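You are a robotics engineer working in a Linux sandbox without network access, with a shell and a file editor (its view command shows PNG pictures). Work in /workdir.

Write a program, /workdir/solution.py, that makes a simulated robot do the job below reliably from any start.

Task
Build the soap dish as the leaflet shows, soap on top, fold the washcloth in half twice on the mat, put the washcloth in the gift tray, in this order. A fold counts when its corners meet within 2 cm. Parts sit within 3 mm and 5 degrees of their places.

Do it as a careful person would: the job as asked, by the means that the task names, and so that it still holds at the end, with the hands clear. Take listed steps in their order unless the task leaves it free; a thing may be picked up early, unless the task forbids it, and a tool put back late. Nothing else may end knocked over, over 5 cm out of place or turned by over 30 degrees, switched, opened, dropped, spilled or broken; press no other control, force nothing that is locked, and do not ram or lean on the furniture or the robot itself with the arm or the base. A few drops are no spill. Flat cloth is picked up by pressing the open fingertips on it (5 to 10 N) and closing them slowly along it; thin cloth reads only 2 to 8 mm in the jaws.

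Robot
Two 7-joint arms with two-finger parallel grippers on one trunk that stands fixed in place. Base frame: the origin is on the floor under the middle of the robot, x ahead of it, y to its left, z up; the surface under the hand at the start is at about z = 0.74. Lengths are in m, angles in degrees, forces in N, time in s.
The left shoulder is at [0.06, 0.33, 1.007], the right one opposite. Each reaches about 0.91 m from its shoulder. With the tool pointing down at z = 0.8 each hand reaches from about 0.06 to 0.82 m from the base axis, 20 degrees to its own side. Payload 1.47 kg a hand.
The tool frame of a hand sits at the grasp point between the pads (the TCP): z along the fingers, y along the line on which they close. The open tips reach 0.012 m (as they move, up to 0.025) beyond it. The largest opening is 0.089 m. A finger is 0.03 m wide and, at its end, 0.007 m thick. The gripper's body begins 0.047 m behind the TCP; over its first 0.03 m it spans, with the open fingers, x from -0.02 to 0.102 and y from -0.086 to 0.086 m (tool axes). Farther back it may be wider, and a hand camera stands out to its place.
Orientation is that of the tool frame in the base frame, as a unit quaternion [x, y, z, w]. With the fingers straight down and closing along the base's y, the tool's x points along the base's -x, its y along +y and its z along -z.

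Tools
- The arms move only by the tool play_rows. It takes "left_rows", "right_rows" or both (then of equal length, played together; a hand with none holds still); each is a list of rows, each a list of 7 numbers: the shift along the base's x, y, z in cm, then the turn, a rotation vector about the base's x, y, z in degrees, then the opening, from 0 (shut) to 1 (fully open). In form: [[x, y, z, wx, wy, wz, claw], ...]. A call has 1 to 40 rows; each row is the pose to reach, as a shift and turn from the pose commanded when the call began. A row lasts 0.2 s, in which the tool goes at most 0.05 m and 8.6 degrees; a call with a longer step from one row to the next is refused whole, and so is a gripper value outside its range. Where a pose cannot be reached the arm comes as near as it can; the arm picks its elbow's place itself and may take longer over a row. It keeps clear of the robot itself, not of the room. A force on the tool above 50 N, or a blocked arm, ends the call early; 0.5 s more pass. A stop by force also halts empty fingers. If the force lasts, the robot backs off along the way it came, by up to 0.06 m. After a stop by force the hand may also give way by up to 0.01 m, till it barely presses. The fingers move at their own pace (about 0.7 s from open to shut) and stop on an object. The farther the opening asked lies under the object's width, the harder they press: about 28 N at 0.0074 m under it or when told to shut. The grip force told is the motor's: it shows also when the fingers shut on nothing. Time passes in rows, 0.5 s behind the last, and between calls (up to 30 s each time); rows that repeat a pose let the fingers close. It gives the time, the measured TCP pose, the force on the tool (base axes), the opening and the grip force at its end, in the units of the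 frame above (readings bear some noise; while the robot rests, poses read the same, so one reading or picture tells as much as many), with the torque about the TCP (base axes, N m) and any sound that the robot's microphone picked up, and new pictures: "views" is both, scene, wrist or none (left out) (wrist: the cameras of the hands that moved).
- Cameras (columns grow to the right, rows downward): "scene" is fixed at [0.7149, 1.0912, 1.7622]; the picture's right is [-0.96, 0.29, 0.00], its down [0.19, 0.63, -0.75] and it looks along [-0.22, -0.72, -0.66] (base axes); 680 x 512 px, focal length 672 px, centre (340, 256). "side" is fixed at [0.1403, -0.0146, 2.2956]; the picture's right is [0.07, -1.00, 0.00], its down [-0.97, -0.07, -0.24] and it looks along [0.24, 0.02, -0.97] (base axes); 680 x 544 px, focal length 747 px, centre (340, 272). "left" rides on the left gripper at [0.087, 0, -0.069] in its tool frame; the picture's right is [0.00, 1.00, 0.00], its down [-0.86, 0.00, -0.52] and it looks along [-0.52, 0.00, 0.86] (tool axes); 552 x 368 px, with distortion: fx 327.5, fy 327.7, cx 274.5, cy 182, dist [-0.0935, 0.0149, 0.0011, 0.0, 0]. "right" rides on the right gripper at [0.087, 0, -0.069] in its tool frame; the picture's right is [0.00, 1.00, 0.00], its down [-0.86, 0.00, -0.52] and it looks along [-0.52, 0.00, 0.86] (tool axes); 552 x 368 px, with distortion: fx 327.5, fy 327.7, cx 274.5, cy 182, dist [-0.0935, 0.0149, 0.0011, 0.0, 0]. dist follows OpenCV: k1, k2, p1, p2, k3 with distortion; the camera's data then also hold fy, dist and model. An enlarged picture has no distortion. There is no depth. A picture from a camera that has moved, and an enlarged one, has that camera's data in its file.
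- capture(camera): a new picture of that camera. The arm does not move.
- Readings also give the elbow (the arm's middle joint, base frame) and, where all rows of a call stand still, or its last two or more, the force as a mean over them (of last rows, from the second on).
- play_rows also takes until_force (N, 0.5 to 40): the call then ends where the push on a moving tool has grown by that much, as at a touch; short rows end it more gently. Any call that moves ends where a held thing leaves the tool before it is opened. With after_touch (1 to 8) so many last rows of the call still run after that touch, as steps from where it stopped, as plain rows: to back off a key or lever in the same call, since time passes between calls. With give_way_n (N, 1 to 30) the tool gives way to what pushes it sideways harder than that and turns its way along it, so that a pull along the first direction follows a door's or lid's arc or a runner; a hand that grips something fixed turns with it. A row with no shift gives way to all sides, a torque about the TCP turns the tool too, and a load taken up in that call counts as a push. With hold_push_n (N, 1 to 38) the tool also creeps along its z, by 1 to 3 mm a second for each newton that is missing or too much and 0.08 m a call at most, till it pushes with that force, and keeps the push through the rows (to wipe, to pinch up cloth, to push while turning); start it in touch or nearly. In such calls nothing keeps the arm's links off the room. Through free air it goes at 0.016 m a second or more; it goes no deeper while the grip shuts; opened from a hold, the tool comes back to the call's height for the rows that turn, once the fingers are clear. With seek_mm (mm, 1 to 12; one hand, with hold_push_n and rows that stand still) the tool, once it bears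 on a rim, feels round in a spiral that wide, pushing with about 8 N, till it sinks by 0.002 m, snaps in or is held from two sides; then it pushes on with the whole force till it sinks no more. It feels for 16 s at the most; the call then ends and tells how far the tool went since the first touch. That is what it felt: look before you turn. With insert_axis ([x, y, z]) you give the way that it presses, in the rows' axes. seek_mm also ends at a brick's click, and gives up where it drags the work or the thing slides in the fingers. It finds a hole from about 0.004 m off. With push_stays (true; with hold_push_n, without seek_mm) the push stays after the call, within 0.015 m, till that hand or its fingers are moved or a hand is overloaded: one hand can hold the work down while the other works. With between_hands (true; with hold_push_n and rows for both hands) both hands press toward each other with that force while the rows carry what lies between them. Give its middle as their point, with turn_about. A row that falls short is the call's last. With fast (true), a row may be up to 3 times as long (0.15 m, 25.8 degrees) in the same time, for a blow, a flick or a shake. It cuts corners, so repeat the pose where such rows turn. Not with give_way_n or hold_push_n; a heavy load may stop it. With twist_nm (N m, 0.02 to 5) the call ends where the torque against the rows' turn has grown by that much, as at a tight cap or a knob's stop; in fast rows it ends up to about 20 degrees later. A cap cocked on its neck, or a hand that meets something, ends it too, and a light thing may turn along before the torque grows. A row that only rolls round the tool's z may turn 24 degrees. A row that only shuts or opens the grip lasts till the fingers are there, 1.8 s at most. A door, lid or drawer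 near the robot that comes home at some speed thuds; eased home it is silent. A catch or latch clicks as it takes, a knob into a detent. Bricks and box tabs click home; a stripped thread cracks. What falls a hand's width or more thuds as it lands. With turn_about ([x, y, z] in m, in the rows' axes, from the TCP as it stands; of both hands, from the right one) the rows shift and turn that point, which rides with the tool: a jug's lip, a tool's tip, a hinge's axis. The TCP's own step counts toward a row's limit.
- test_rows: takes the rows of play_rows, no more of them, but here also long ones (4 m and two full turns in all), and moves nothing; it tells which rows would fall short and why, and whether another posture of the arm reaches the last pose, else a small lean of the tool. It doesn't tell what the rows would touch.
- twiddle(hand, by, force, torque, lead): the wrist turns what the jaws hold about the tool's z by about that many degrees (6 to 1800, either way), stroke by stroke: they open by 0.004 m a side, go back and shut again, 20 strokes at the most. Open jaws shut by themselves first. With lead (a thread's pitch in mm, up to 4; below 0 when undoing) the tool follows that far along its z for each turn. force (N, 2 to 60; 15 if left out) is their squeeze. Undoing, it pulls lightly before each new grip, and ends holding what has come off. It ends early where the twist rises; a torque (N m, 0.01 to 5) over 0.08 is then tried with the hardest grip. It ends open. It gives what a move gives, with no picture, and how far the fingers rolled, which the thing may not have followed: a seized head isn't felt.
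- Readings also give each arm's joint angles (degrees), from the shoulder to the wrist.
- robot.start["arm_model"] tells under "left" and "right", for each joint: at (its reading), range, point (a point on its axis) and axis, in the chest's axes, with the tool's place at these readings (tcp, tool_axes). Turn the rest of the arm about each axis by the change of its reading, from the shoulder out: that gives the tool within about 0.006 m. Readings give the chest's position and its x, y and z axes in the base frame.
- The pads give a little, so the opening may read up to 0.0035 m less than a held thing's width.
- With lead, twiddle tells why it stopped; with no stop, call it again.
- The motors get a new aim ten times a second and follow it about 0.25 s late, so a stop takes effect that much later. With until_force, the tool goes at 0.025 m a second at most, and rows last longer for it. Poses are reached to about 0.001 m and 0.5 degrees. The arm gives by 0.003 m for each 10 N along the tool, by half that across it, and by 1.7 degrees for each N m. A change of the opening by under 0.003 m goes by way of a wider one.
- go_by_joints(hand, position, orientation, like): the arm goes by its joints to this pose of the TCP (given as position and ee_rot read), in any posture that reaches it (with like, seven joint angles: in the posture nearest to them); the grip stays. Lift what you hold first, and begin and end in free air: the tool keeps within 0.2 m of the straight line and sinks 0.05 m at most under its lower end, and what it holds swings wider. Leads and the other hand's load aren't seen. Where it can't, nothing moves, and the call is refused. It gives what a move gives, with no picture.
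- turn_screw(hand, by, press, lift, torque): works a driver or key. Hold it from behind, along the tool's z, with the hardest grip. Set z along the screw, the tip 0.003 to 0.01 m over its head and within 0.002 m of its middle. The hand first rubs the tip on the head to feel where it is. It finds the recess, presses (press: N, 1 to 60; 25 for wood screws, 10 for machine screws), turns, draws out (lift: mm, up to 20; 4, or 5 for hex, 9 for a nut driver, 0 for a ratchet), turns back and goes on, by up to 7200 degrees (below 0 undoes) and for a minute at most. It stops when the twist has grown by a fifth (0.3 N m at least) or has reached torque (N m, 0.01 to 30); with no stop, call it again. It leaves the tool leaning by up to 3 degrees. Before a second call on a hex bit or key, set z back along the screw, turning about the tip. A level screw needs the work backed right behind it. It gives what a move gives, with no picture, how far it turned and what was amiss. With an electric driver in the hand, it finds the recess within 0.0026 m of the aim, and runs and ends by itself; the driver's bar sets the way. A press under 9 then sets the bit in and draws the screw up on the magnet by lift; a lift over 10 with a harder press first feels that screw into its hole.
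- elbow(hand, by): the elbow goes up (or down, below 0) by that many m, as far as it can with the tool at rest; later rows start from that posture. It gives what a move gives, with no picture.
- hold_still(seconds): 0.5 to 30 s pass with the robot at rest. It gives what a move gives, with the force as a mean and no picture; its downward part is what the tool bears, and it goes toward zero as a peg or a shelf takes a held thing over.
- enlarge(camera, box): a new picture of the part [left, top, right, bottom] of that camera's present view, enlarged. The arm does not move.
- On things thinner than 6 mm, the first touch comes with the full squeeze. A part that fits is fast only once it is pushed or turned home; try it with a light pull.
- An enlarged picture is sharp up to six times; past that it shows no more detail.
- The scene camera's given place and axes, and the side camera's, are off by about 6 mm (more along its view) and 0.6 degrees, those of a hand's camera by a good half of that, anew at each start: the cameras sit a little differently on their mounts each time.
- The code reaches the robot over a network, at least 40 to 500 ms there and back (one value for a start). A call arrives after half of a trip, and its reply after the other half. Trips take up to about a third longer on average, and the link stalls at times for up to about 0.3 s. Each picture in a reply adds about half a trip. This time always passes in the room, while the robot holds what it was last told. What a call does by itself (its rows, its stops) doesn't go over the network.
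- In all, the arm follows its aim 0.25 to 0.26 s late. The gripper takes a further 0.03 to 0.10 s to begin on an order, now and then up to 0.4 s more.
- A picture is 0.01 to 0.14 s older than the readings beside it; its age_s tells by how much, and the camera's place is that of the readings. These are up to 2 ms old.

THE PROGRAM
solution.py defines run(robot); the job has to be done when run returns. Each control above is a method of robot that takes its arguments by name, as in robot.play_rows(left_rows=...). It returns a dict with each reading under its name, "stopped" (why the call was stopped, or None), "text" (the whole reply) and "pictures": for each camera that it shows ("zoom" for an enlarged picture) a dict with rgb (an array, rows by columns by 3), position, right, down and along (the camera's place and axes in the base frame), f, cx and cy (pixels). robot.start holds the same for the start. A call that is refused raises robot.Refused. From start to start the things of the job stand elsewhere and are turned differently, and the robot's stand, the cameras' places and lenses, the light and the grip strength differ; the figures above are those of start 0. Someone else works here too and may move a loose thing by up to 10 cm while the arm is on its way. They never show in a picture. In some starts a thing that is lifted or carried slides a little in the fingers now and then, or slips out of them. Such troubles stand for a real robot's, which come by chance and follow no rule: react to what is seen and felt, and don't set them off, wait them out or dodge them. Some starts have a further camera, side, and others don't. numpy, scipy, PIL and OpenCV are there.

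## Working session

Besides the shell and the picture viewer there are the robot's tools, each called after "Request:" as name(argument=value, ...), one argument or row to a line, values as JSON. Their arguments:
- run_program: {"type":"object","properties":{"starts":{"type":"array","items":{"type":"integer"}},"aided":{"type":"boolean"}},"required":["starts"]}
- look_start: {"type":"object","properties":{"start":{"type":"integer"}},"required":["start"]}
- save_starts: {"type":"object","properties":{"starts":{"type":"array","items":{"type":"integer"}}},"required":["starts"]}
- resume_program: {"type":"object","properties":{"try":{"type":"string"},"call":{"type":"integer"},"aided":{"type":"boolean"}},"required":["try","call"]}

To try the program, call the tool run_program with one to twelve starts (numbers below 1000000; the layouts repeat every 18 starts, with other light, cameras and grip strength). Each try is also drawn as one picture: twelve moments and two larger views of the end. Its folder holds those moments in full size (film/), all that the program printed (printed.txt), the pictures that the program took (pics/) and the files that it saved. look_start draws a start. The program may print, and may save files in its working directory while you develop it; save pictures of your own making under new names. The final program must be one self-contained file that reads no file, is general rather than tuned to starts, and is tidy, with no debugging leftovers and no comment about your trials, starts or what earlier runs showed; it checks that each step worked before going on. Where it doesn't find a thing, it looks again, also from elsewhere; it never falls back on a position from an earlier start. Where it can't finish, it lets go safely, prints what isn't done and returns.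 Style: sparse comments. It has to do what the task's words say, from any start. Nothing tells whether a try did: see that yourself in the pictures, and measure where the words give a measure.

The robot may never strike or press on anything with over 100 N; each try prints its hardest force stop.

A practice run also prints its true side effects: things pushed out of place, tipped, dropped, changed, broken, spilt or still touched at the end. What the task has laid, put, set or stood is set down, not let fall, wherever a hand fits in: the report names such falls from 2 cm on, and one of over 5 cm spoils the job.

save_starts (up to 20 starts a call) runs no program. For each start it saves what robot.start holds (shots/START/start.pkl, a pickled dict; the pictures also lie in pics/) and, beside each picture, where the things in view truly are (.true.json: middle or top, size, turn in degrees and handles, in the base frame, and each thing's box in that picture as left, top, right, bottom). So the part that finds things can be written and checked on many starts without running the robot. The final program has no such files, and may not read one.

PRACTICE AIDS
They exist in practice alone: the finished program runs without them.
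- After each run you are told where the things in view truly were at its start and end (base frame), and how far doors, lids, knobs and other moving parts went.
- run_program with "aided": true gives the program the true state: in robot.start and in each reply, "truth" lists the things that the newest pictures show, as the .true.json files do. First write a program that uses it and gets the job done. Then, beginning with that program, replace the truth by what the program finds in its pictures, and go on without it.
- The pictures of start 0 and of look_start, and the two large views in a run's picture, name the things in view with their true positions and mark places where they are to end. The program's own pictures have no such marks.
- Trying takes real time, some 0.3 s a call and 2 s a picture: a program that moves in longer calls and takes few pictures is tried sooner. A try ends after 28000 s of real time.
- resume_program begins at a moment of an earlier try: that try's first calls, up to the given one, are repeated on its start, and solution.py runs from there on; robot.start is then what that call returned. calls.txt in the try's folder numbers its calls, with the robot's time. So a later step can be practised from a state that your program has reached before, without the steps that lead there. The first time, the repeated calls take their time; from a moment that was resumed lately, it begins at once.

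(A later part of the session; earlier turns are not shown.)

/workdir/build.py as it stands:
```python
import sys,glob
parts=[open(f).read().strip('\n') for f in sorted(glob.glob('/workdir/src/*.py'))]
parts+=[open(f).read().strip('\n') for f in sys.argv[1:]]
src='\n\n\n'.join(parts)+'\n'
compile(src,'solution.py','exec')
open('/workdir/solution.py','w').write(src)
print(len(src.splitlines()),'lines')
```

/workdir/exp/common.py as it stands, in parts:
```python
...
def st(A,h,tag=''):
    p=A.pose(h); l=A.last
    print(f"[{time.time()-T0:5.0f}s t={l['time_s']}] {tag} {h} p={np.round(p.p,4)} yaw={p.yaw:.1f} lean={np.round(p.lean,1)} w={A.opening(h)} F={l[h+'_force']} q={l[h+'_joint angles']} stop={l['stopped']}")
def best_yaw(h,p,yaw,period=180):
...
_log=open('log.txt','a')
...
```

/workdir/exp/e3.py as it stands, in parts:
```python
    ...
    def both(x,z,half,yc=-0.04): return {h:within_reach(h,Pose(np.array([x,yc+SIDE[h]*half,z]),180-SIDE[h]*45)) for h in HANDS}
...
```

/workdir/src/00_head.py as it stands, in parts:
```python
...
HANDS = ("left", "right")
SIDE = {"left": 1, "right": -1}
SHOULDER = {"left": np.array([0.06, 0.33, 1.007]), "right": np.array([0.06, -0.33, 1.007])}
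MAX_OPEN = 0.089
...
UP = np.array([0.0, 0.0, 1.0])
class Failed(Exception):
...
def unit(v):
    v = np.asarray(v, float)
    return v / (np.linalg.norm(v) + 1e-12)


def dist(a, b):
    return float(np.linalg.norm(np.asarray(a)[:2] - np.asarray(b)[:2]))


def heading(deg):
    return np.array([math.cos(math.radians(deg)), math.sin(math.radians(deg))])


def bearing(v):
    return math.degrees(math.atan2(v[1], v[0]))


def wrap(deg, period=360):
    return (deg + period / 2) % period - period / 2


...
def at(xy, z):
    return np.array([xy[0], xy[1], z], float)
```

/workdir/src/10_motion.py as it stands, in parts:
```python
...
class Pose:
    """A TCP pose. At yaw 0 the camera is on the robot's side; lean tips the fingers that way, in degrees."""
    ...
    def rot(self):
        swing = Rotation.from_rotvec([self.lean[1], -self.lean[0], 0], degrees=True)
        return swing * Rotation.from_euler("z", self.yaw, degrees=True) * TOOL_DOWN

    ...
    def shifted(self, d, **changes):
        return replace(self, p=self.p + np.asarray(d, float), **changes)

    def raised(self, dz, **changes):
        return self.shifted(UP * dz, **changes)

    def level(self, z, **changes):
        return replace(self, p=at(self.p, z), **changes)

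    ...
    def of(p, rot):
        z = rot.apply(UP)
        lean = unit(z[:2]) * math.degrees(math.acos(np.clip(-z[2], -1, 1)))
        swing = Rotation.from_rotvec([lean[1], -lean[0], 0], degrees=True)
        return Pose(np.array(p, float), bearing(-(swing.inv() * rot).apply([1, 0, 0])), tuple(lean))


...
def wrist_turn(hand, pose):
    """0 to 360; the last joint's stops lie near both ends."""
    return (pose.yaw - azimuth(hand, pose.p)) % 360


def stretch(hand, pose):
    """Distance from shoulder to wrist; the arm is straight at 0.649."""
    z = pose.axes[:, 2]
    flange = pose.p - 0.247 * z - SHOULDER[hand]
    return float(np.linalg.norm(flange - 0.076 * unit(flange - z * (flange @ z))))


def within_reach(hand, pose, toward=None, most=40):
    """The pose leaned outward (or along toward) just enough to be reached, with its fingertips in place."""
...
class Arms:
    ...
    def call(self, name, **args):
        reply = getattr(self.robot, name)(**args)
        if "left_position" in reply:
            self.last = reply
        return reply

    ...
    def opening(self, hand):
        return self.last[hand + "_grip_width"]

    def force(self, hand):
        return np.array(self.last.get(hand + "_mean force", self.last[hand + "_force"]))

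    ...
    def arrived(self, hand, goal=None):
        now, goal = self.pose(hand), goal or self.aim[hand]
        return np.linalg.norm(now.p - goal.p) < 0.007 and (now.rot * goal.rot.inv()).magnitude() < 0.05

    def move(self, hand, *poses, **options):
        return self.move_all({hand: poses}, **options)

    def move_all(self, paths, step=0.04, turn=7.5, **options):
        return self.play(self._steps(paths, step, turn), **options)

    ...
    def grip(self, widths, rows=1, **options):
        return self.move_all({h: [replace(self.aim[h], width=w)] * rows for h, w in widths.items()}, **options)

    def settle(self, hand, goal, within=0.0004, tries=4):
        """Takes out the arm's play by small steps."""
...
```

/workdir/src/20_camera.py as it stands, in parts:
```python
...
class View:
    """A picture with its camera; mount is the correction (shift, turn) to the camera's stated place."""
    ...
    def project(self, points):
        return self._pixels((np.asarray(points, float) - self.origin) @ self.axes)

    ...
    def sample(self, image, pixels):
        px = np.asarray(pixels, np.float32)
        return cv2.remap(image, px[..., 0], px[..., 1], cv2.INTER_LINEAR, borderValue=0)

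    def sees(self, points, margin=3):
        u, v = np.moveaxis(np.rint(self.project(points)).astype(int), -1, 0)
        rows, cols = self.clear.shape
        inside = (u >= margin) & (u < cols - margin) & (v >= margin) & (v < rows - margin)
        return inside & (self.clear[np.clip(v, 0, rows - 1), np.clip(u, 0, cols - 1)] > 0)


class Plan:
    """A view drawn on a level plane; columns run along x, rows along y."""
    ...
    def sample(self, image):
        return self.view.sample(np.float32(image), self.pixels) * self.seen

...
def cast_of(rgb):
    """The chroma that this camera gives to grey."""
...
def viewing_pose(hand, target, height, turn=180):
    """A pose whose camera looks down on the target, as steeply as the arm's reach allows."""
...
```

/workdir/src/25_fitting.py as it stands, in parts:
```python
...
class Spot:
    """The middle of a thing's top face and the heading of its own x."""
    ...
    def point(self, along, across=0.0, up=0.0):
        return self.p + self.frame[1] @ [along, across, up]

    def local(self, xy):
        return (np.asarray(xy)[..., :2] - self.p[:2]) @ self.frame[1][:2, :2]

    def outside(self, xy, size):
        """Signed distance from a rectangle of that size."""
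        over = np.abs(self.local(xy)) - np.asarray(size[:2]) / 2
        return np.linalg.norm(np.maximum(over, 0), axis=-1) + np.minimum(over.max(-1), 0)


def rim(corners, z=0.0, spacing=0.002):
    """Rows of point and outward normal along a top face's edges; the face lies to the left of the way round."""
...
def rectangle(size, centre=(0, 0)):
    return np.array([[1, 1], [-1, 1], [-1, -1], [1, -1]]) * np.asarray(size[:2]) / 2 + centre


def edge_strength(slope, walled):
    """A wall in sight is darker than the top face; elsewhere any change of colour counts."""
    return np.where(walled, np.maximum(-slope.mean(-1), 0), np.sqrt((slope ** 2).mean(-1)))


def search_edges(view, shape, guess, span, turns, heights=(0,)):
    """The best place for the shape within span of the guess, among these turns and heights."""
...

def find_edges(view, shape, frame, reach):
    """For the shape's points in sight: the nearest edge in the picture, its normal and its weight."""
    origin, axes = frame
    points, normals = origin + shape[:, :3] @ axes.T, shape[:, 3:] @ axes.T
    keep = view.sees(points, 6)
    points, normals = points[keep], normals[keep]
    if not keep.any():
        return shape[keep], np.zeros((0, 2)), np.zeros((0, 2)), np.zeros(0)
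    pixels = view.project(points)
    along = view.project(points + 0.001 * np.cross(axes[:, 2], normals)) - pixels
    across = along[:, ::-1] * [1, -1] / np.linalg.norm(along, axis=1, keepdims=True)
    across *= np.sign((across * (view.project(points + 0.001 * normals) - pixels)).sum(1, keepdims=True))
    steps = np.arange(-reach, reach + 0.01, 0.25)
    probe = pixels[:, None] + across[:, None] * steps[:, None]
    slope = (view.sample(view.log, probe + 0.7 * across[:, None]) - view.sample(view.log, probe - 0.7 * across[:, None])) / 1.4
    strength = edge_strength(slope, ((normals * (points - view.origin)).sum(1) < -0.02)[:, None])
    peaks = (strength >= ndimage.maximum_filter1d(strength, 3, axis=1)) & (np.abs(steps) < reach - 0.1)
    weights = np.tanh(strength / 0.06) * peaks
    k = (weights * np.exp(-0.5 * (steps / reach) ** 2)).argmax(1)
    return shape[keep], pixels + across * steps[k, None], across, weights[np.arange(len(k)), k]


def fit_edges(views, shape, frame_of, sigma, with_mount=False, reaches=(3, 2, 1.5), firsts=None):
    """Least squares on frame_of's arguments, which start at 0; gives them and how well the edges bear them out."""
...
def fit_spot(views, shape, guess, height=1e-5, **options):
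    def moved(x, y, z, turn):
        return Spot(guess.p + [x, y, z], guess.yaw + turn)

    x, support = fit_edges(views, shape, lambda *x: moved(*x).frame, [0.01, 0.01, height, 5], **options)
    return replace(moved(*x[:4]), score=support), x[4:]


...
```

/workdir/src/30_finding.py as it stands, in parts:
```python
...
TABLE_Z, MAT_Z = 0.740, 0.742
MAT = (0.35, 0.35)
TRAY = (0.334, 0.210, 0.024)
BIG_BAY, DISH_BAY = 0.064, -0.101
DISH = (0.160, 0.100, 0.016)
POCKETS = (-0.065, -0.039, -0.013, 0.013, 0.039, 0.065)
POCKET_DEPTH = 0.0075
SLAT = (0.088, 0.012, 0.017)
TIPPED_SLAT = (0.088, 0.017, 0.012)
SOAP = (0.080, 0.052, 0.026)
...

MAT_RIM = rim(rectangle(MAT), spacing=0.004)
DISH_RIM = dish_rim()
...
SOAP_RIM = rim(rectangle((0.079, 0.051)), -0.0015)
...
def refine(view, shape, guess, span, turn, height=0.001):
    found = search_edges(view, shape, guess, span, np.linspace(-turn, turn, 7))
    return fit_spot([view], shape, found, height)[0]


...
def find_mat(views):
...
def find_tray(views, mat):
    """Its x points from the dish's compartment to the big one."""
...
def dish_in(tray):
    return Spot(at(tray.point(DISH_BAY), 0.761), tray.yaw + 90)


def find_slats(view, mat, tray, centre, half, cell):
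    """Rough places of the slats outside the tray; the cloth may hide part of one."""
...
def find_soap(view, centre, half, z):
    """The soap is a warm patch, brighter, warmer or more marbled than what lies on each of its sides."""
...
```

View /workdir/w/a.png

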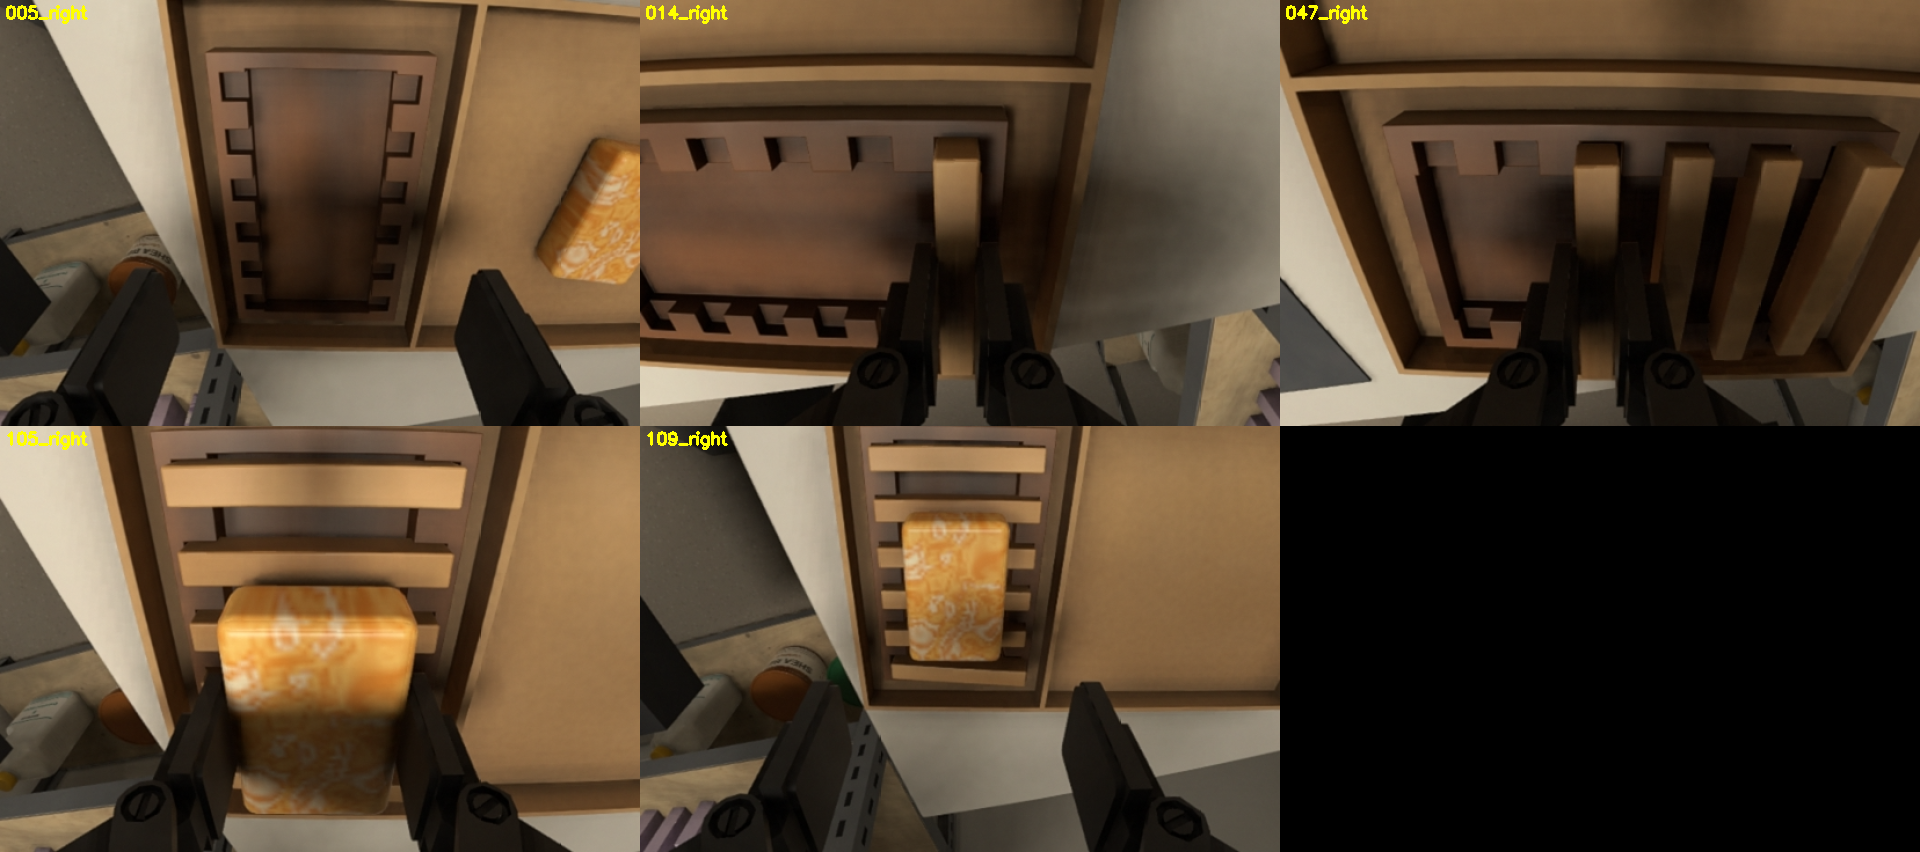

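```bash
cd /workdir && python3 - <<'E'
p='src/30_finding.py'; s=open(p).read()
s=s.replace("MAT_RIM = rim(rectangle(MAT), spacing=0.004)","MAT_RIM = rim(rectangle(MAT)[::-1], -0.001, 0.003)")
open(p,'w').write(s)
p='src/25_fitting.py'; s=open(p).read()
s=s.replace('''def edge_strength(''','''def in_sight(view, shape, spot, boxes):
    """The shape's points that none of the boxes, each a spot and a size, hides."""
    points = spot.p + shape[:, :3] @ spot.frame[1].T
    keep = np.ones(len(shape), bool)
    for box, size in boxes:
        eye, ends = ((q - box.point(0, 0, -size[2] / 2)) @ box.frame[1] for q in (view.origin, points))
        walls = np.array([(side * (np.array(size) / 2 + 0.0012) - eye) / (ends - eye + 1e-9) for side in (-1, 1)])
        keep &= walls.min(0).max(1) > np.minimum(walls.max(0).min(1), 1)
    return shape[keep]


def edge_strength(''')
s=s.replace('''def find_edges(view, shape, frame, reach):''','''def edge_score(view, shape, frame):
    origin, axes = frame
    points, normals = origin + shape[:, :3] @ axes.T, shape[:, 3:] @ axes.T
    outer, inner = (view.sample(view.log, view.project(points + d * normals)[None])[0] for d in (0.0007, -0.0007))
    strength = edge_strength(outer - inner, (normals * (points - view.origin)).sum(1) < -0.02)
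    return float((np.tanh(strength / 0.2) * view.sees(points)).mean())


def find_edges(view, shape, frame, reach):''')
open(p,'w').write(s)
p='build.py'; s=open(p).read()
s=s.replace("parts+=[open(f).read().strip('\\n') for f in sys.argv[1:]]","final='--final' in sys.argv\nparts+=[open(f).read().strip('\\n') for f in sys.argv[1:] if f!='--final']")
s=s.replace("compile(src","if final: src=''.join(l for l in src.splitlines(True) if '# DEV' not in l)\ncompile(src")
open(p,'w').write(s)
E
cat > src/40_workplace.py <<'E'
# ---------------------------------------------------------------- getting about and looking

CRUISE = 0.86
GRIPPER = np.array([[0.115, 0.03, -0.05], [0.115, -0.03, -0.05], [-0.02, 0.09, -0.047], [-0.02, -0.09, -0.047], [0, 0, 0.025]])


def other(hand):
    return HANDS[hand == "left"]


class Workplace(Arms):
    def __init__(self, robot):
        super().__init__(robot)
        self.mount = {h: np.zeros(6) for h in HANDS}
        self.cast = {}
        self.mat = self.tray = None

    def view(self, hand, reply=None):
        picture = (reply or self.call("capture", camera=hand))["pictures"][hand]
        if hand not in self.cast:
            self.cast[hand] = cast_of(picture["rgb"])
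        return View(picture, self.mount[hand], self.cast[hand], self.opening(hand))

    def clear_of_leaflet(self, pose):
        x, y, z = (pose.p + GRIPPER @ pose.axes.T - self.mat.p).T
        return not ((x > 0.185 + 0.5 * z) & (np.abs(y) < 0.35) & (z < 0.29)).any()

    def feasible(self, hand, pose):
        return stretch(hand, pose) < 0.636 and 22 < wrist_turn(hand, pose) < 338 and self.clear_of_leaflet(pose)

    def parking(self, hand):
        aside = max(0.36, 0.42 + SIDE[hand] * self.mat.p[1])
        return Pose(np.array([0.38, SIDE[hand] * aside, 1.0]), 180 + SIDE[hand] * 10, width=MAX_OPEN)

    def travel(self, goals, **options):
        """Takes empty hands over everything on the table to these poses; an idle hand makes room."""
        for hand in HANDS:
            if hand not in goals and not self.arrived(hand, self.parking(hand)):
                self.travel_all({hand: self.parking(hand)})
        return self.travel_all(goals, **options)

    def travel_all(self, goals, **options):
        for attempt in range(3):
            paths = {}
            for hand, goal in goals.items():
                now = self.aim[hand]
                floor = CRUISE if dist(now.p, goal.p) > 0.03 or abs(wrap(now.yaw - goal.yaw)) > 20 else 0
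                paths[hand] = [now.level(max(now.p[2], floor), width=None), goal.level(max(goal.p[2], floor)), goal, goal]
            reply = self.move_all(paths, step=0.07, turn=20, fast=True, **options)
            short = [hand for hand, goal in goals.items() if not self.arrived(hand, goal)]
            if not short:
                return reply
            note("short", short, reply["stopped"], [(self.pose(h), goals[h], self.last[h + "_joint angles"]) for h in short])  # DEV
            if attempt:
                for hand in short:
                    self.change_posture(hand, goals[hand])
        raise Failed(f"the {short[0]} arm does not get to {np.round(goals[short[0]].p, 2)}")

    def change_posture(self, hand, goal):
        self.move(hand, self.aim[hand].level(max(self.aim[hand].p[2], 0.93)))
        goal = goal.level(max(goal.p[2], 0.93))
        try:
            self.call("go_by_joints", hand=hand, position=goal.p.tolist(), orientation=goal.rot.as_quat().tolist(),
                      like=[0, 10, 0, 110, 0, 55, SIDE[hand] * (wrist_turn(hand, goal) - 180)])
        except self.robot.Refused:
            return
        self.aim[hand] = self.pose(hand)

    def look_from(self, hand, pose):
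        return self.view(hand, self.travel({hand: pose}, views="wrist"))

    def look(self, hand, target, height, turn=180):
        for lift in np.arange(0, 0.3, 0.04):
            pose = viewing_pose(hand, at(target, TABLE_Z), height + lift, turn)
            if self.clear_of_leaflet(pose):
                break
        return self.look_from(hand, replace(pose, width=MAX_OPEN))

    def locate_mat(self):
        views = {h: [] for h in HANDS}
        for x, y, height in ((0.62, 0.22, 0.52), (0.7, 0.3, 0.56), (0.52, 0.3, 0.56)):
            poses = {h: viewing_pose(h, np.array([x, SIDE[h] * (y + 0.04), TABLE_Z]), height) for h in HANDS}
            reply = self.travel({h: replace(pose, width=MAX_OPEN) for h, pose in poses.items()}, views="wrist")
            for hand in HANDS:
                views[hand].append(self.view(hand, reply))
            self.mat = find_mat(views["left"] + views["right"])
            if self.mat:
                return views
        raise Failed("the mat is nowhere to be seen")

    def locate_tray(self, views=()):
        """Finds the tray roughly, then from above its middle."""
        guess = find_tray(views, self.mat) if views else self.tray
        for offset in ((0, -0.3), (0.05, -0.1), (-0.05, -0.38), (0.1, -0.35), (0, 0.1)):
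            for _ in range(2):
                target = guess.p if guess else self.mat.point(*offset)
                guess = find_tray([self.look("right", target, 0.42)], self.mat)
                note("tray", guess)  # DEV
                if not guess:
                    break
                if guess.score > 0.5 and dist(guess.p, target) < 0.07:
                    self.tray = guess
                    return
            guess = None
        raise Failed("the gift tray is nowhere to be seen")

    def round_views(self, hand, spot, z):
        """Pictures with the tool over the spot, a quarter turn apart."""
        poses = [within_reach(hand, Pose(at(spot.p, z), spot.yaw + 90 * k, width=MAX_OPEN)) for k in range(4)]
        poses = sorted((p for p in poses if p and self.feasible(hand, p)), key=lambda p: wrist_turn(hand, p))
        return [self.look_from(hand, pose) for pose in poses]

    def calibrate(self, hand, views, shape, guess, height, span):
        """Finds how the camera sits on its mount, from views of one known shape."""
        singles = [fit_spot([v], shape, search_edges(v, shape, guess, span, np.arange(-6, 7, 1.5), np.linspace(-1, 1, 5) * height),
                            height / 2 + 1e-5)[0] for v in views]
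        note("singles", singles)  # DEV
        good = [(v, s) for v, s in zip(views, singles) if s.score > 0.45]
        if len(good) < 2:
            return None
        views, singles = zip(*good)
        spot, mount = fit_spot(views, shape, replace(singles[0], p=at(singles[0].p, guess.p[2])), height / 8 + 1e-5,
                               with_mount=True, firsts=[s.frame for s in singles], reaches=(1.5, 1.5, 1.5))
        note("calibrated", hand, spot, np.round(mount * 1000, 1))  # DEV
        if spot.score < 0.4:
            return None
        self.mount[hand] = mount
        return spot

    def calibrate_left(self, views):
        for along, across in ((-0.175, 0.175), (0.1, 0.175)):
            views = views + self.round_views("left", Spot(self.mat.point(along, across), self.mat.yaw), 0.88)
            mat = self.calibrate("left", views, MAT_RIM, self.mat, 0, 0.018)
            if mat:
                self.mat = mat
                return
        raise Failed("the left camera does not make out the mat's edges")

    def lower(self, hand, goal, force=6, step=0.004):
        """Goes there slowly; tells whether it touched something on the way."""
        for _ in range(3):
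            rest = self.force(hand)
            reply = self.move(hand, goal, step=step, until_force=force)
            if not reply["stopped"]:
                return False
            if "force" not in reply["stopped"] or np.linalg.norm(self.force(hand) - rest) > 0.45 * force:
                return True
        return True
E
cat > src/50_dish.py <<'E'
# ---------------------------------------------------------------- the soap dish

SLAT_RIM, TIPPED_RIM = (rim(rectangle(size), spacing=0.0015) for size in (SLAT, TIPPED_SLAT))
CARRY_Z = 0.781


def grip_pose(spot, yaw, pitch, depth, width=None):
    """Fingertips that deep under the spot, pitched in their own plane."""
    pose = Pose(spot.p - UP * depth, yaw, tuple(heading(yaw) * pitch), width)
    return pose.shifted(-0.025 * pose.axes[:, 2])


def held_rim(size, spacing):
    """The edges of a held box that the hand's camera sees; its x points away from the camera."""
    edges = rim(rectangle(size), spacing=spacing)
    ends = np.abs(edges[:, 3]) > 0.5
    foot = edges[edges[:, 3] < -0.5] * [1, 1, 1, -1, 1, 1] - [0, 0, size[2], 0, 0, 0]
    return np.r_[edges[ends], edges[~ends][::5], foot]


@dataclass
class Load:
    """A box in the fingers: the middle of its top face and its axes, in the tool's frame."""
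    size: tuple
    p: np.ndarray
    axes: np.ndarray

    @staticmethod
    def taken(size, spot, pose):
        p = (spot.p - pose.p) @ pose.axes
        return Load(size, p * [1, 0, 1], pose.axes.T @ Spot(spot.p, pose.yaw).frame[1])

    def frame(self, pose):
        return pose.p + pose.axes @ self.p, pose.axes @ self.axes

    def spot(self, pose):
        p, axes = self.frame(pose)
        return Spot(p, bearing(axes[:, 0]))

    def pose_at(self, spot):
        axes = spot.frame[1] @ self.axes.T
        return Pose.of(spot.p - axes @ self.p, Rotation.from_matrix(axes))

    def slid(self, x=0.0, y=0.0, z=0.0, pitch=0.0):
        return Load(self.size, self.p + self.axes @ [x, y, z], self.axes @ Rotation.from_euler("y", pitch, degrees=True).as_matrix())

    def seen(self, view, pose, shape):
        """Where the box is in the fingers now."""
        def merit(x, z, pitch):
            doubt = 1 - 0.02 * math.hypot(x / 0.002, z / 0.001, pitch / 1.5)
            return doubt * edge_score(view, shape, self.slid(x, 0, z, pitch).frame(pose))

        x, z, pitch = max(itertools.product(np.arange(-0.012, 0.0121, 0.001), np.arange(-0.008, 0.003, 0.002), range(-12, 13, 3)),
                          key=lambda slide: merit(*slide))
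        rough = self.slid(x, 0, z, pitch)
        slide, support = fit_edges([view], shape, lambda *s: rough.slid(*s).frame(pose), [0.003, 0.001, 0.0007, 1.0], reaches=(4, 2.5, 2))
        note("held", np.round([x * 1000, z * 1000, pitch], 1), np.round(slide * [1000, 1000, 1000, 1], 2), round(support, 2))  # DEV
        return rough.slid(*slide) if support > 0.45 else self


class DishBuilder(Workplace):
    def __init__(self, robot):
        super().__init__(robot)
        self.dish = None
        self.filled = set()
        self.slats = []
        self.cloth_points = np.zeros((0, 2))

    def pocket(self, k):
        return Spot(self.dish.point(POCKETS[k], 0, SLAT[2] - POCKET_DEPTH), self.dish.yaw + 90)

    def soap_place(self):
        return Spot(self.dish.point(0, 0, SLAT[2] - POCKET_DEPTH + SOAP[2]), self.dish.yaw)

    def floor_under(self, xy):
        if self.tray.outside(xy, TRAY) < 0:
            return self.dish.p[2] - DISH[2]
        return float(np.interp(self.mat.outside(xy, MAT), [-0.02, 0.02], [MAT_Z, TABLE_Z]))

    def refit_dish(self, view, span=0.004, hidden_by=()):
        boxes = [(self.pocket(k), SLAT) for k in self.filled]
        tops = [rim(rectangle(SLAT[1::-1], (POCKETS[k], 0)), SLAT[2] - POCKET_DEPTH, 0.004) for k in self.filled]
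        shape = in_sight(view, np.concatenate([in_sight(view, DISH_RIM, self.dish, boxes), *tops]), self.dish, hidden_by)
        dish = refine(view, shape, self.dish, span, span * 400, 1e-5)
        note("dish", dish)  # DEV
        if dish.score < 0.45:
            raise Failed("the dish is not where it was")
        self.dish = dish

    def slat_in(self, view, k):
        """Whether a slat lies in that pocket, as far as the picture shows."""
        slat, _ = fit_spot([view], SLAT_RIM, self.pocket(k), reaches=(3, 2))
        top, gap = (np.median(view.sample(view.log[..., 1], view.project(
            [[self.pocket(k).point(x, y) for x in np.linspace(-0.03, 0.03, 15) for y in ys]]))) for ys in ((-0.003, 0.003), (-0.013, 0.013)))
        note("slat_in", k, round(slat.score, 2), round(dist(slat.p, self.pocket(k).p) * 1000, 1), round(float(top - gap), 2))  # DEV
        return slat.score > 0.55 and dist(slat.p, self.pocket(k).p) < 0.002 and top > gap + 0.08

    def inspect_dish(self):
        view = self.look("right", self.dish.p, 0.24)
        self.refit_dish(view, 0.015)
        self.filled = {k for k in range(len(POCKETS)) if self.slat_in(view, k)}
        return view

    def locate_dish(self, views=()):
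        self.locate_tray(views)
        guess = dish_in(self.tray)
        if self.dish:
            self.dish = replace(guess, p=at(guess.p, self.dish.p[2]), yaw=self.dish.yaw + wrap(guess.yaw - self.dish.yaw, 180))
            self.inspect_dish()
        else:
            self.dish = self.calibrate("right", self.round_views("right", guess, 0.865), DISH_RIM, guess, 0.008, 0.022)
            if not self.dish:
                raise Failed("the dish is not in its compartment")

    def note_slats(self, view):
        """Replaces what was known of the slats and the cloth by what this view shows."""
        found = find_slats(view, self.mat, self.tray, self.mat.p, (0.3, 0.62), 0.0025)
        ends = [np.array([s.point(0.05), s.point(-0.05)]) for s in self.slats]
        self.slats = [s for s, e in zip(self.slats, ends) if not view.sees(e, 12).all()]
        for slat in found:
            same = [s for s in self.slats if s.outside(slat.p, SLAT) < 0.008]
            if all(slat.score > s.score for s in same):
                self.slats = [s for s in self.slats if all(s is not q for q in same)] + [slat]
        plan = Plan(view, self.mat.p, (0.4, 0.62), 0.755, 0.005)
        old = self.cloth_points[~view.sees(np.c_[self.cloth_points, np.full(len(self.cloth_points), plan.z)])]
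        self.cloth_points = np.r_[old, plan.points[(plan.green > 0.5) & (plan.points[..., 0] > self.mat.p[0] - 0.2)][:, :2]]

    def locate_slats(self):
        self.slats = []
        for hand, offset in (("left", (-0.02, 0.33)), ("right", (-0.02, -0.05)), ("left", (-0.08, 0.15)), ("left", (0.1, 0.42)), ("right", (0, -0.35))):
            self.note_slats(self.look(hand, self.mat.point(*offset), 0.48))
            if sum(s.score > 0.75 for s in self.slats) >= len(POCKETS) - len(self.filled):
                break
        note("slats", self.slats)  # DEV

    def grips(self, hand, spot, depth, pitch):
        poses = (grip_pose(spot, spot.yaw + flip, pitch, depth) for flip in (0, 180))
        return [p for p in poses if self.feasible(hand, p) and self.feasible(hand, p.level(CRUISE))]

    def plan_carry(self, hand, spot, target, depth):
        """Poses to take a thing up and to set it down, with the same pitch of the hand and the least turning."""
        for pitch in (0, -8, 8, -16, 16, -24, 22, -32):
            pairs = list(itertools.product(self.grips(hand, spot, depth, pitch), self.grips(hand, target, depth, pitch)))
            if pairs:
                return min(pairs, key=lambda pair: abs(wrist_turn(hand, pair[0]) - wrist_turn(hand, pair[1]))
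                           + 0.3 * sum(abs(wrist_turn(hand, p) - 180) for p in pair))
        return None

    def sight(self, hand, spot, grasp, depth, find):
        """Hovers over a thing until it lies where the hand expects it; gives its place and the grasp."""
        pitch = float(np.dot(grasp.lean, heading(grasp.yaw)))
        for _ in range(4):
            found = find(self.look_from(hand, grasp.raised(0.065, width=0.07)), spot)
            note("sight", spot, found)  # DEV
            if not found:
                break
            steady = dist(found.p, spot.p) < 0.015 and abs(wrap(found.yaw - spot.yaw, 180)) < 12
            spot = found
            grasp = grip_pose(spot, grasp.yaw + wrap(spot.yaw - grasp.yaw, 180), pitch, depth)
            if not self.feasible(hand, grasp):
                break
            if steady:
                return spot, grasp
        raise Failed("a part is not where it was")

    def take(self, hand, spot, size, grasp, width):
        self.move(hand, grasp.raised(0.035, width=width), grasp.raised(0.02))
        if self.lower(hand, grasp, step=0.005) and self.pose(hand).p[2] > grasp.p[2] + 0.003:
            raise Failed("something is in the fingers' way")
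        self.settle(hand, grasp, 0.001, 2)
        self.move(hand, *[replace(self.aim[hand], width=w) for w in (size[1] + 0.008, size[1] + 0.002, size[1] - 0.004, 0, 0)])
        note("took", self.opening(hand))  # DEV
        if abs(self.opening(hand) - size[1] + 0.0005) > 0.003:
            raise Failed("the grip missed")
        return Load.taken(size, spot, self.pose(hand))

    def holds(self, hand, load):
        if self.opening(hand) < load.size[1] - 0.004:
            raise Failed("a part slipped out of the fingers")

    def carry(self, hand, load, goal, **options):
        """Carries the load low over the table to that pose."""
        now = self.aim[hand]
        way = np.linspace(now.p[:2], goal.p[:2], 30)
        over_cloth = len(self.cloth_points) and np.linalg.norm(way[:, None] - self.cloth_points, axis=-1).min() < 0.045
        below = now.p[2] - load.frame(now)[0][2] + load.size[2]
        z = max(below + (0.803 if over_cloth else CARRY_Z), goal.p[2])
        for path, more in (([now.level(z, width=None), goal.level(z)], {"step": 0.035}), ([goal, goal], {"step": 0.01, **options})):
            reply = self.move(hand, *path, **more)
            self.holds(hand, load)
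            if reply["stopped"] or not self.arrived(hand, path[-1]):
                note("carry", reply["stopped"], self.pose(hand), path[-1], self.last[hand + "_joint angles"])  # DEV
                raise Failed("the arm was held up while carrying")
        return reply

    def release(self, hand, load, **options):
        self.grip({hand: load.size[1] + 0.007}, rows=2)
        return self.move(hand, self.aim[hand].raised(0.015), self.aim[hand].raised(0.075, width=0.05), step=0.02, **options)

    def set_down(self, hand, load, spot):
        goal = load.pose_at(spot)
        self.carry(hand, load, goal.raised(0.012))
        self.lower(hand, goal.raised(-0.006), 5, 0.003)
        self.release(hand, load)

    def free_spots(self):
        """Places for a slat on the mat, clear of other things, the handiest first."""
        for x, y, yaw in itertools.product((-0.11, -0.06, 0, 0.05), (0, 0.05, 0.1, -0.05, 0.13, -0.1), (90, 45, 135, 0)):
            spot = Spot(self.mat.point(x, y, SLAT[2]), yaw)
            line = np.array([spot.point(t) for t in np.linspace(-0.044, 0.044, 7)])
            if (self.tray.outside(line, TRAY).min() > 0.045 and all(s.outside(line, SLAT).min() > 0.04 for s in self.slats)
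                    and (spot.outside(self.cloth_points, SLAT) > 0.04).all()):
                yield spot

    def find_slat(self, view, near):
        found = [s for s in find_slats(view, self.mat, self.tray, near.p, 0.1, 0.0015) if dist(s.p, near.p) < 0.05]
        if not found:
            return None
        rough = min(found, key=lambda s: dist(s.p, near.p) - 0.03 * s.score)
        floor = self.floor_under(rough.p)
        slat, tipped = (refine(view, shape, replace(rough, p=at(rough.p, floor + size[2])), 0.007, 6, 0.0005)
                        for shape, size in ((SLAT_RIM, SLAT), (TIPPED_RIM, TIPPED_SLAT)))
        note("upright/tipped", rough, slat, tipped)  # DEV
        return replace(slat, p=at(slat.p, floor + SLAT[2])) if slat.score > 0.4 else None

    def take_slat(self, hand, slat, grasp):
        slat, grasp = self.sight(hand, slat, grasp, 0.0085, self.find_slat)
        pads = np.array([slat.point(x, y) for x in (-0.015, 0, 0.015) for y in (-0.006, 0.006)])
        room = min([s.outside(pads, SLAT).min() for s in self.slats] + [self.tray.outside(pads, TRAY).min()])
        return self.take(hand, slat, SLAT, grasp, float(np.clip(SLAT[1] + room - 0.007, 0.019, 0.036)))

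    def pass_on(self, slat, pocket):
        """Sets a slat down where the right hand can take it on to its pocket."""
        for spot in self.free_spots():
            for hand in HANDS:
                plan = self.plan_carry("right", spot, pocket, 0.0085) and self.plan_carry(hand, slat, spot, 0.0085)
                if plan:
                    load = self.take_slat(hand, slat, plan[0])
                    self.set_down(hand, load, replace(spot, yaw=plan[1].yaw))
                    return spot
        raise Failed("a slat is out of reach")

    def align(self, hand, load, place, shape, gap):
        """Brings the load to that gap over its place, going by a picture of both."""
        reply = self.carry(hand, load, load.pose_at(place()).raised(gap + 0.004), views="wrist")
        view = self.view(hand, reply)
        load = load.seen(view, self.pose(hand), shape)
        self.refit_dish(view, hidden_by=[(load.spot(self.pose(hand)), load.size)])
        goal = load.pose_at(place())
        self.move(hand, goal.raised(gap + 0.003), goal.raised(gap), step=0.004)
        self.settle(hand, goal.raised(gap), 0.0003)
        return load, goal

    def seat(self, load, k, yaw):
        hand = "right"

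        def place():
            return replace(self.pocket(k), yaw=yaw + wrap(self.pocket(k).yaw - yaw, 180))

        for attempt in range(4):
            load, goal = self.align(hand, load, place, held_rim(SLAT, 0.0007), POCKET_DEPTH + 0.002)
            self.lower(hand, self.aim[hand].raised(-POCKET_DEPTH - 0.005), 5, 0.002)
            note("seat", k, attempt, np.round((self.pose(hand).p - goal.p) * 1000, 1), self.force(hand))  # DEV
            if attempt and self.pose(hand).p[2] > goal.p[2] + 0.0035:
                self.move(hand, self.aim[hand], hold_push_n=5, seek_mm=3, insert_axis=[0, 0, -1])
                note("sought", np.round((self.pose(hand).p - goal.p) * 1000, 1), self.last["text"][:300])  # DEV
            self.holds(hand, load)
            if self.pose(hand).p[2] < goal.p[2] + 0.0035:
                view = self.view(hand, self.release(hand, load, views="wrist"))
                self.filled.add(k)
                self.refit_dish(view)
                if not self.slat_in(view, k):
                    self.filled.remove(k)
                    raise Failed("a slat does not sit in its pocket")
                return
        raise Failed("a slat does not go into its pocket")

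    def add_slat(self):
        missing = [k for k in range(len(POCKETS)) if k not in self.filled]
        k = max(missing, key=lambda k: self.pocket(k).p @ unit(self.dish.p - SHOULDER["left"]))
        if not self.slats:
            self.locate_slats()
        if not self.slats:
            raise Failed("a slat is nowhere to be seen")
        likely = sorted(self.slats, key=lambda s: -s.score)[:len(missing)]
        slat = min(likely, key=lambda s: dist(s.p, self.dish.p) - min(s.score, 0.9))
        self.slats = [s for s in self.slats if s is not slat]
        plan = self.plan_carry("right", slat, self.pocket(k), 0.0085)
        if not plan:
            slat = self.pass_on(slat, self.pocket(k))
            plan = self.plan_carry("right", slat, self.pocket(k), 0.0085)
        self.seat(self.take_slat("right", slat, plan[0]), k, plan[1].yaw)

    def soap_error(self):
        """How far the soap lies from its place, in m and degrees; None if it is not on the slats."""
        view = self.look("right", self.dish.p, 0.24)
        soap = find_soap(view, self.dish.p, 0.11, self.soap_place().p[2])
        if not soap or self.dish.outside(soap.p, DISH) > 0:
            return None, None
        self.refit_dish(view, 0.01, [(soap, SOAP)])
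        note("soap", soap, self.dish.local(soap.p) * 1000, wrap(soap.yaw - self.dish.yaw, 180))  # DEV
        return soap, max(dist(soap.p, self.dish.p) / 0.0018, abs(wrap(soap.yaw - self.dish.yaw, 180)) / 3)

    def locate_soap(self):
        bay = self.tray.point(BIG_BAY)
        for target, height in ((bay, 0.3), (self.tray.p, 0.45), (self.mat.p, 0.45), (self.mat.point(0, -0.35), 0.5)):
            soap = find_soap(self.look("right", target, height), target, height * 0.5, self.floor_under(bay) + SOAP[2])
            if soap:
                return soap
        raise Failed("the soap is nowhere to be seen")

    def add_soap(self, soap):
        plan = self.plan_carry("right", soap, self.soap_place(), 0.02)
        if not plan:
            raise Failed("the soap is out of reach")
        soap, grasp = self.sight("right", soap, plan[0], 0.02, lambda view, near: find_soap(view, near.p, 0.09, near.p[2]))
        load = self.take("right", soap, SOAP, grasp, 0.072)

        def place():
            return replace(self.soap_place(), yaw=plan[1].yaw + wrap(self.dish.yaw - plan[1].yaw, 180))

        load, goal = self.align("right", load, place, SOAP_RIM, 0.003)
        self.lower("right", self.aim["right"].raised(-0.008), 5, 0.002)
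        self.grip({"right": 0.06}, rows=2)
        self.move("right", self.aim["right"].raised(0.003, width=0.07), self.aim["right"].raised(0.06, width=0.07), step=0.02)

    def let_go(self, hand):
        """Sets down whatever the hand holds, where it is, and takes the hand up."""
        if self.width[hand] < 0.005 < self.opening(hand):
            self.lower(hand, self.aim[hand].level(0.765), 5)
        self.grip({hand: max(self.width[hand], min(self.opening(hand) + 0.012, MAX_OPEN))})
        self.move(hand, self.aim[hand].level(max(self.aim[hand].p[2], CRUISE)))

    def build_dish(self):
        views = self.locate_mat()
        self.calibrate_left(views["left"])
        lost, laid = True, False
        for _ in range(24):
            try:
                if lost:
                    self.locate_dish([] if self.tray else views["left"] + views["right"])
                    self.slats, lost = [], False
                if len(self.filled) < len(POCKETS):
                    self.add_slat()
                    continue
                soap, error = self.soap_error() if laid else (None, None)
                if soap and error < 1:
                    return
                laid = True
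                self.add_soap(soap or self.locate_soap())
            except Failed as trouble:
                note("TROUBLE", trouble)  # DEV
                lost, last = True, trouble
                for hand in HANDS:
                    self.let_go(hand)
        raise last if lost else Failed("the dish does not come out right")
E
cat > exp/dev.py <<'E'
import time, pickle
T0=time.time(); _log=open('log.txt','a'); JOB=[None]; TRUTH={}
def _f(x):
    if isinstance(x,Spot): return f"<{x.p[0]*1000:.1f},{x.p[1]*1000:.1f},{x.p[2]*1000:.1f} y{x.yaw:.1f} s{x.score:.2f}>"
    if isinstance(x,Pose): return f"P<{x.p[0]*1000:.1f},{x.p[1]*1000:.1f},{x.p[2]*1000:.1f} y{x.yaw:.1f} l{x.lean[0]:.1f},{x.lean[1]:.1f}>"
    if isinstance(x,(list,tuple)): return '['+' '.join(map(_f,x))+']'
    if isinstance(x,dict): return '{'+' '.join(f'{k}:{_f(v)}' for k,v in x.items())+'}'
    if isinstance(x,np.ndarray): return _f(x.tolist())
    if isinstance(x,(float,np.floating)): return f'{x:.4g}'
    return str(x)
NC=[0]
def note(*a):
    j=JOB[0]
    _log.write(f"#{NC[0]} t{j.last['time_s'] if j else 0:.0f} "+' '.join(map(_f,a))+'\n'); _log.flush()
_call=Arms.call
def _dcall(self,name,**k):
    JOB[0]=self; r=_call(self,name,**k); NC[0]+=1
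    if r.get('pictures'):
        pickle.dump({k:v for k,v in r.items() if k!='pictures'}|{'mount':dict(getattr(self,'mount',{})),'cast':dict(getattr(self,'cast',{}))},open(f'r{NC[0]:03d}.pkl','wb'))
        for t in r.get('truth',[]): TRUTH[t['name']]=t
    if r.get('stopped') and 'as much as was asked' not in r['stopped']: note('STOP',r['stopped'])
    if r.get('sound') or 'thud' in r['text'] or 'heard' in r['text']: note('SOUND',[l for l in r['text'].split('\n') if 'thud' in l or 'heard' in l or 'sound' in l])
    return r
Arms.call=_dcall
def save_state(j,name='state.pkl'):
    pickle.dump({k:(vars(v) if isinstance(v,Spot) else v) for k,v in vars(j).items() if k in('mount','cast','mat','tray','dish')},open(name,'wb'))
def load_state(j,name):
    for k,v in pickle.load(open(name,'rb')).items(): setattr(j,k,Spot(**v) if k in('mat','tray','dish') else v)
E
cat > exp/d1.py <<'E'
def run(robot):
    j=DishBuilder(robot)
    try:
        j.build_dish(); note('DISH DONE'); save_state(j)
    except Failed as e: note('FAILED',e)
E
python3 build.py exp/dev.py exp/d1.py
```

```text
1195 lines
```

Request:
run_program(
  starts=[0,5],
  aided=true,
)

```text
start 0: the program ran to its end; ended at 576 s after 346 calls; force stops 0; side effects: none; picture: runs/027_start0/film.png
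truly, at the start (base frame, m): slat middle [0.403, 0.363, 0.748], turned 105.0 degrees; slat middle [0.499, 0.493, 0.748], turned -110.0 degrees; slat middle [0.47, 0.079, 0.75], turned -99.0 degrees; slat middle [0.611, -0.007, 0.75], turned 156.0 degrees; slat middle [0.536, -0.074, 0.75], turned 140.0 degrees; slat middle [0.431, 0.251, 0.748], turned -61.0 degrees; orange soap middle [0.611, -0.426, 0.757], turned 67.0 degrees; washcloth middle [0.668, 0.293, 0.759], its own corners [[0.671, 0.287, 0.743], [0.7, 0.17, 0.743], [0.569, 0.339, 0.743], [0.737, 0.418, 0.744]], 34% lying open; mat top [0.562, -0.04, 0.742], turned 90.0 degrees; gift tray inside top [0.611, -0.426, 0.744], turned -105.0 degrees; soap dish middle [0.452, -0.382, 0.752], turned 75.0 degrees; gift tray middle [0.549, -0.409, 0.752], turned 75.0 degrees
truly, at the end (base frame, m): slat middle [0.455, -0.354, 0.761], turned 73.0 degrees; slat middle [0.462, -0.329, 0.761], turned 73.0 degrees; slat middle [0.44, -0.403, 0.761], turned -107.0 degrees; slat middle [0.432, -0.428, 0.761], turned 73.0 degrees; slat middle [0.425, -0.453, 0.761], turned 73.0 degrees; slat middle [0.448, -0.378, 0.761], turned -107.0 degrees; orange soap middle [0.612, -0.426, 0.757], turned 66.0 degrees; washcloth middle [0.668, 0.293, 0.759], its own corners [[0.671, 0.287, 0.743], [0.7, 0.17, 0.743], [0.569, 0.339, 0.743], [0.737, 0.418, 0.744]], 34% lying open; mat top [0.562, -0.04, 0.742], turned 90.0 degrees; gift tray inside top [0.612, -0.426, 0.744], turned -106.0 degrees; soap dish middle [0.444, -0.391, 0.752], turned 73.0 degrees; gift tray middle [0.55, -0.408, 0.752], turned 74.0 degrees

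start 5: the program ran to its end; ended at 1334 s after 580 calls; force stops 0; side effects: none; picture: runs/027_start5/film.png
truly, at the start (base frame, m): slat middle [0.549, 0.333, 0.748], turned -30.0 degrees; slat middle [0.603, 0.409, 0.748], turned 98.0 degrees; slat middle [0.59, 0.093, 0.75], turned 67.0 degrees; slat middle [0.697, 0.184, 0.748], turned -82.0 degrees; slat middle [0.7, 0.006, 0.75], turned -164.0 degrees; slat middle [0.589, -0.109, 0.75], turned 158.0 degrees; orange soap middle [0.666, -0.334, 0.758], turned -161.0 degrees; washcloth middle [0.805, 0.324, 0.757], its own corners [[0.824, 0.32, 0.743], [0.865, 0.211, 0.743], [0.677, 0.343, 0.743], [0.857, 0.486, 0.744]], 42% lying open; mat top [0.712, -0.04, 0.742], turned 90.0 degrees; gift tray inside top [0.666, -0.334, 0.745], turned 27.0 degrees
truly, at the end (base frame, m): slat middle [0.549, 0.333, 0.748], turned -30.0 degrees; slat middle [0.603, 0.409, 0.748], turned 98.0 degrees; slat middle [0.59, 0.093, 0.75], turned 67.0 degrees; slat middle [0.697, 0.184, 0.748], turned -82.0 degrees; slat middle [0.851, -0.306, 0.746], turned -114.0 degrees; slat middle [0.803, -0.446, 0.766], turned 25.0 degrees; orange soap middle [0.666, -0.333, 0.758], turned -160.0 degrees; washcloth middle [0.805, 0.324, 0.757], its own corners [[0.824, 0.32, 0.743], [0.865, 0.211, 0.743], [0.677, 0.343, 0.743], [0.857, 0.486, 0.744]], 42% lying open; mat top [0.712, -0.04, 0.742], turned 90.0 degrees; gift tray inside top [0.666, -0.333, 0.745], turned 28.0 degrees; gift tray middle [0.696, -0.39, 0.753], turned -152.0 degrees; soap dish middle [0.742, -0.467, 0.752], turned -153.0 degrees; leaflet middle [1.044, -0.03, 0.873], turned -95.0 degrees
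```

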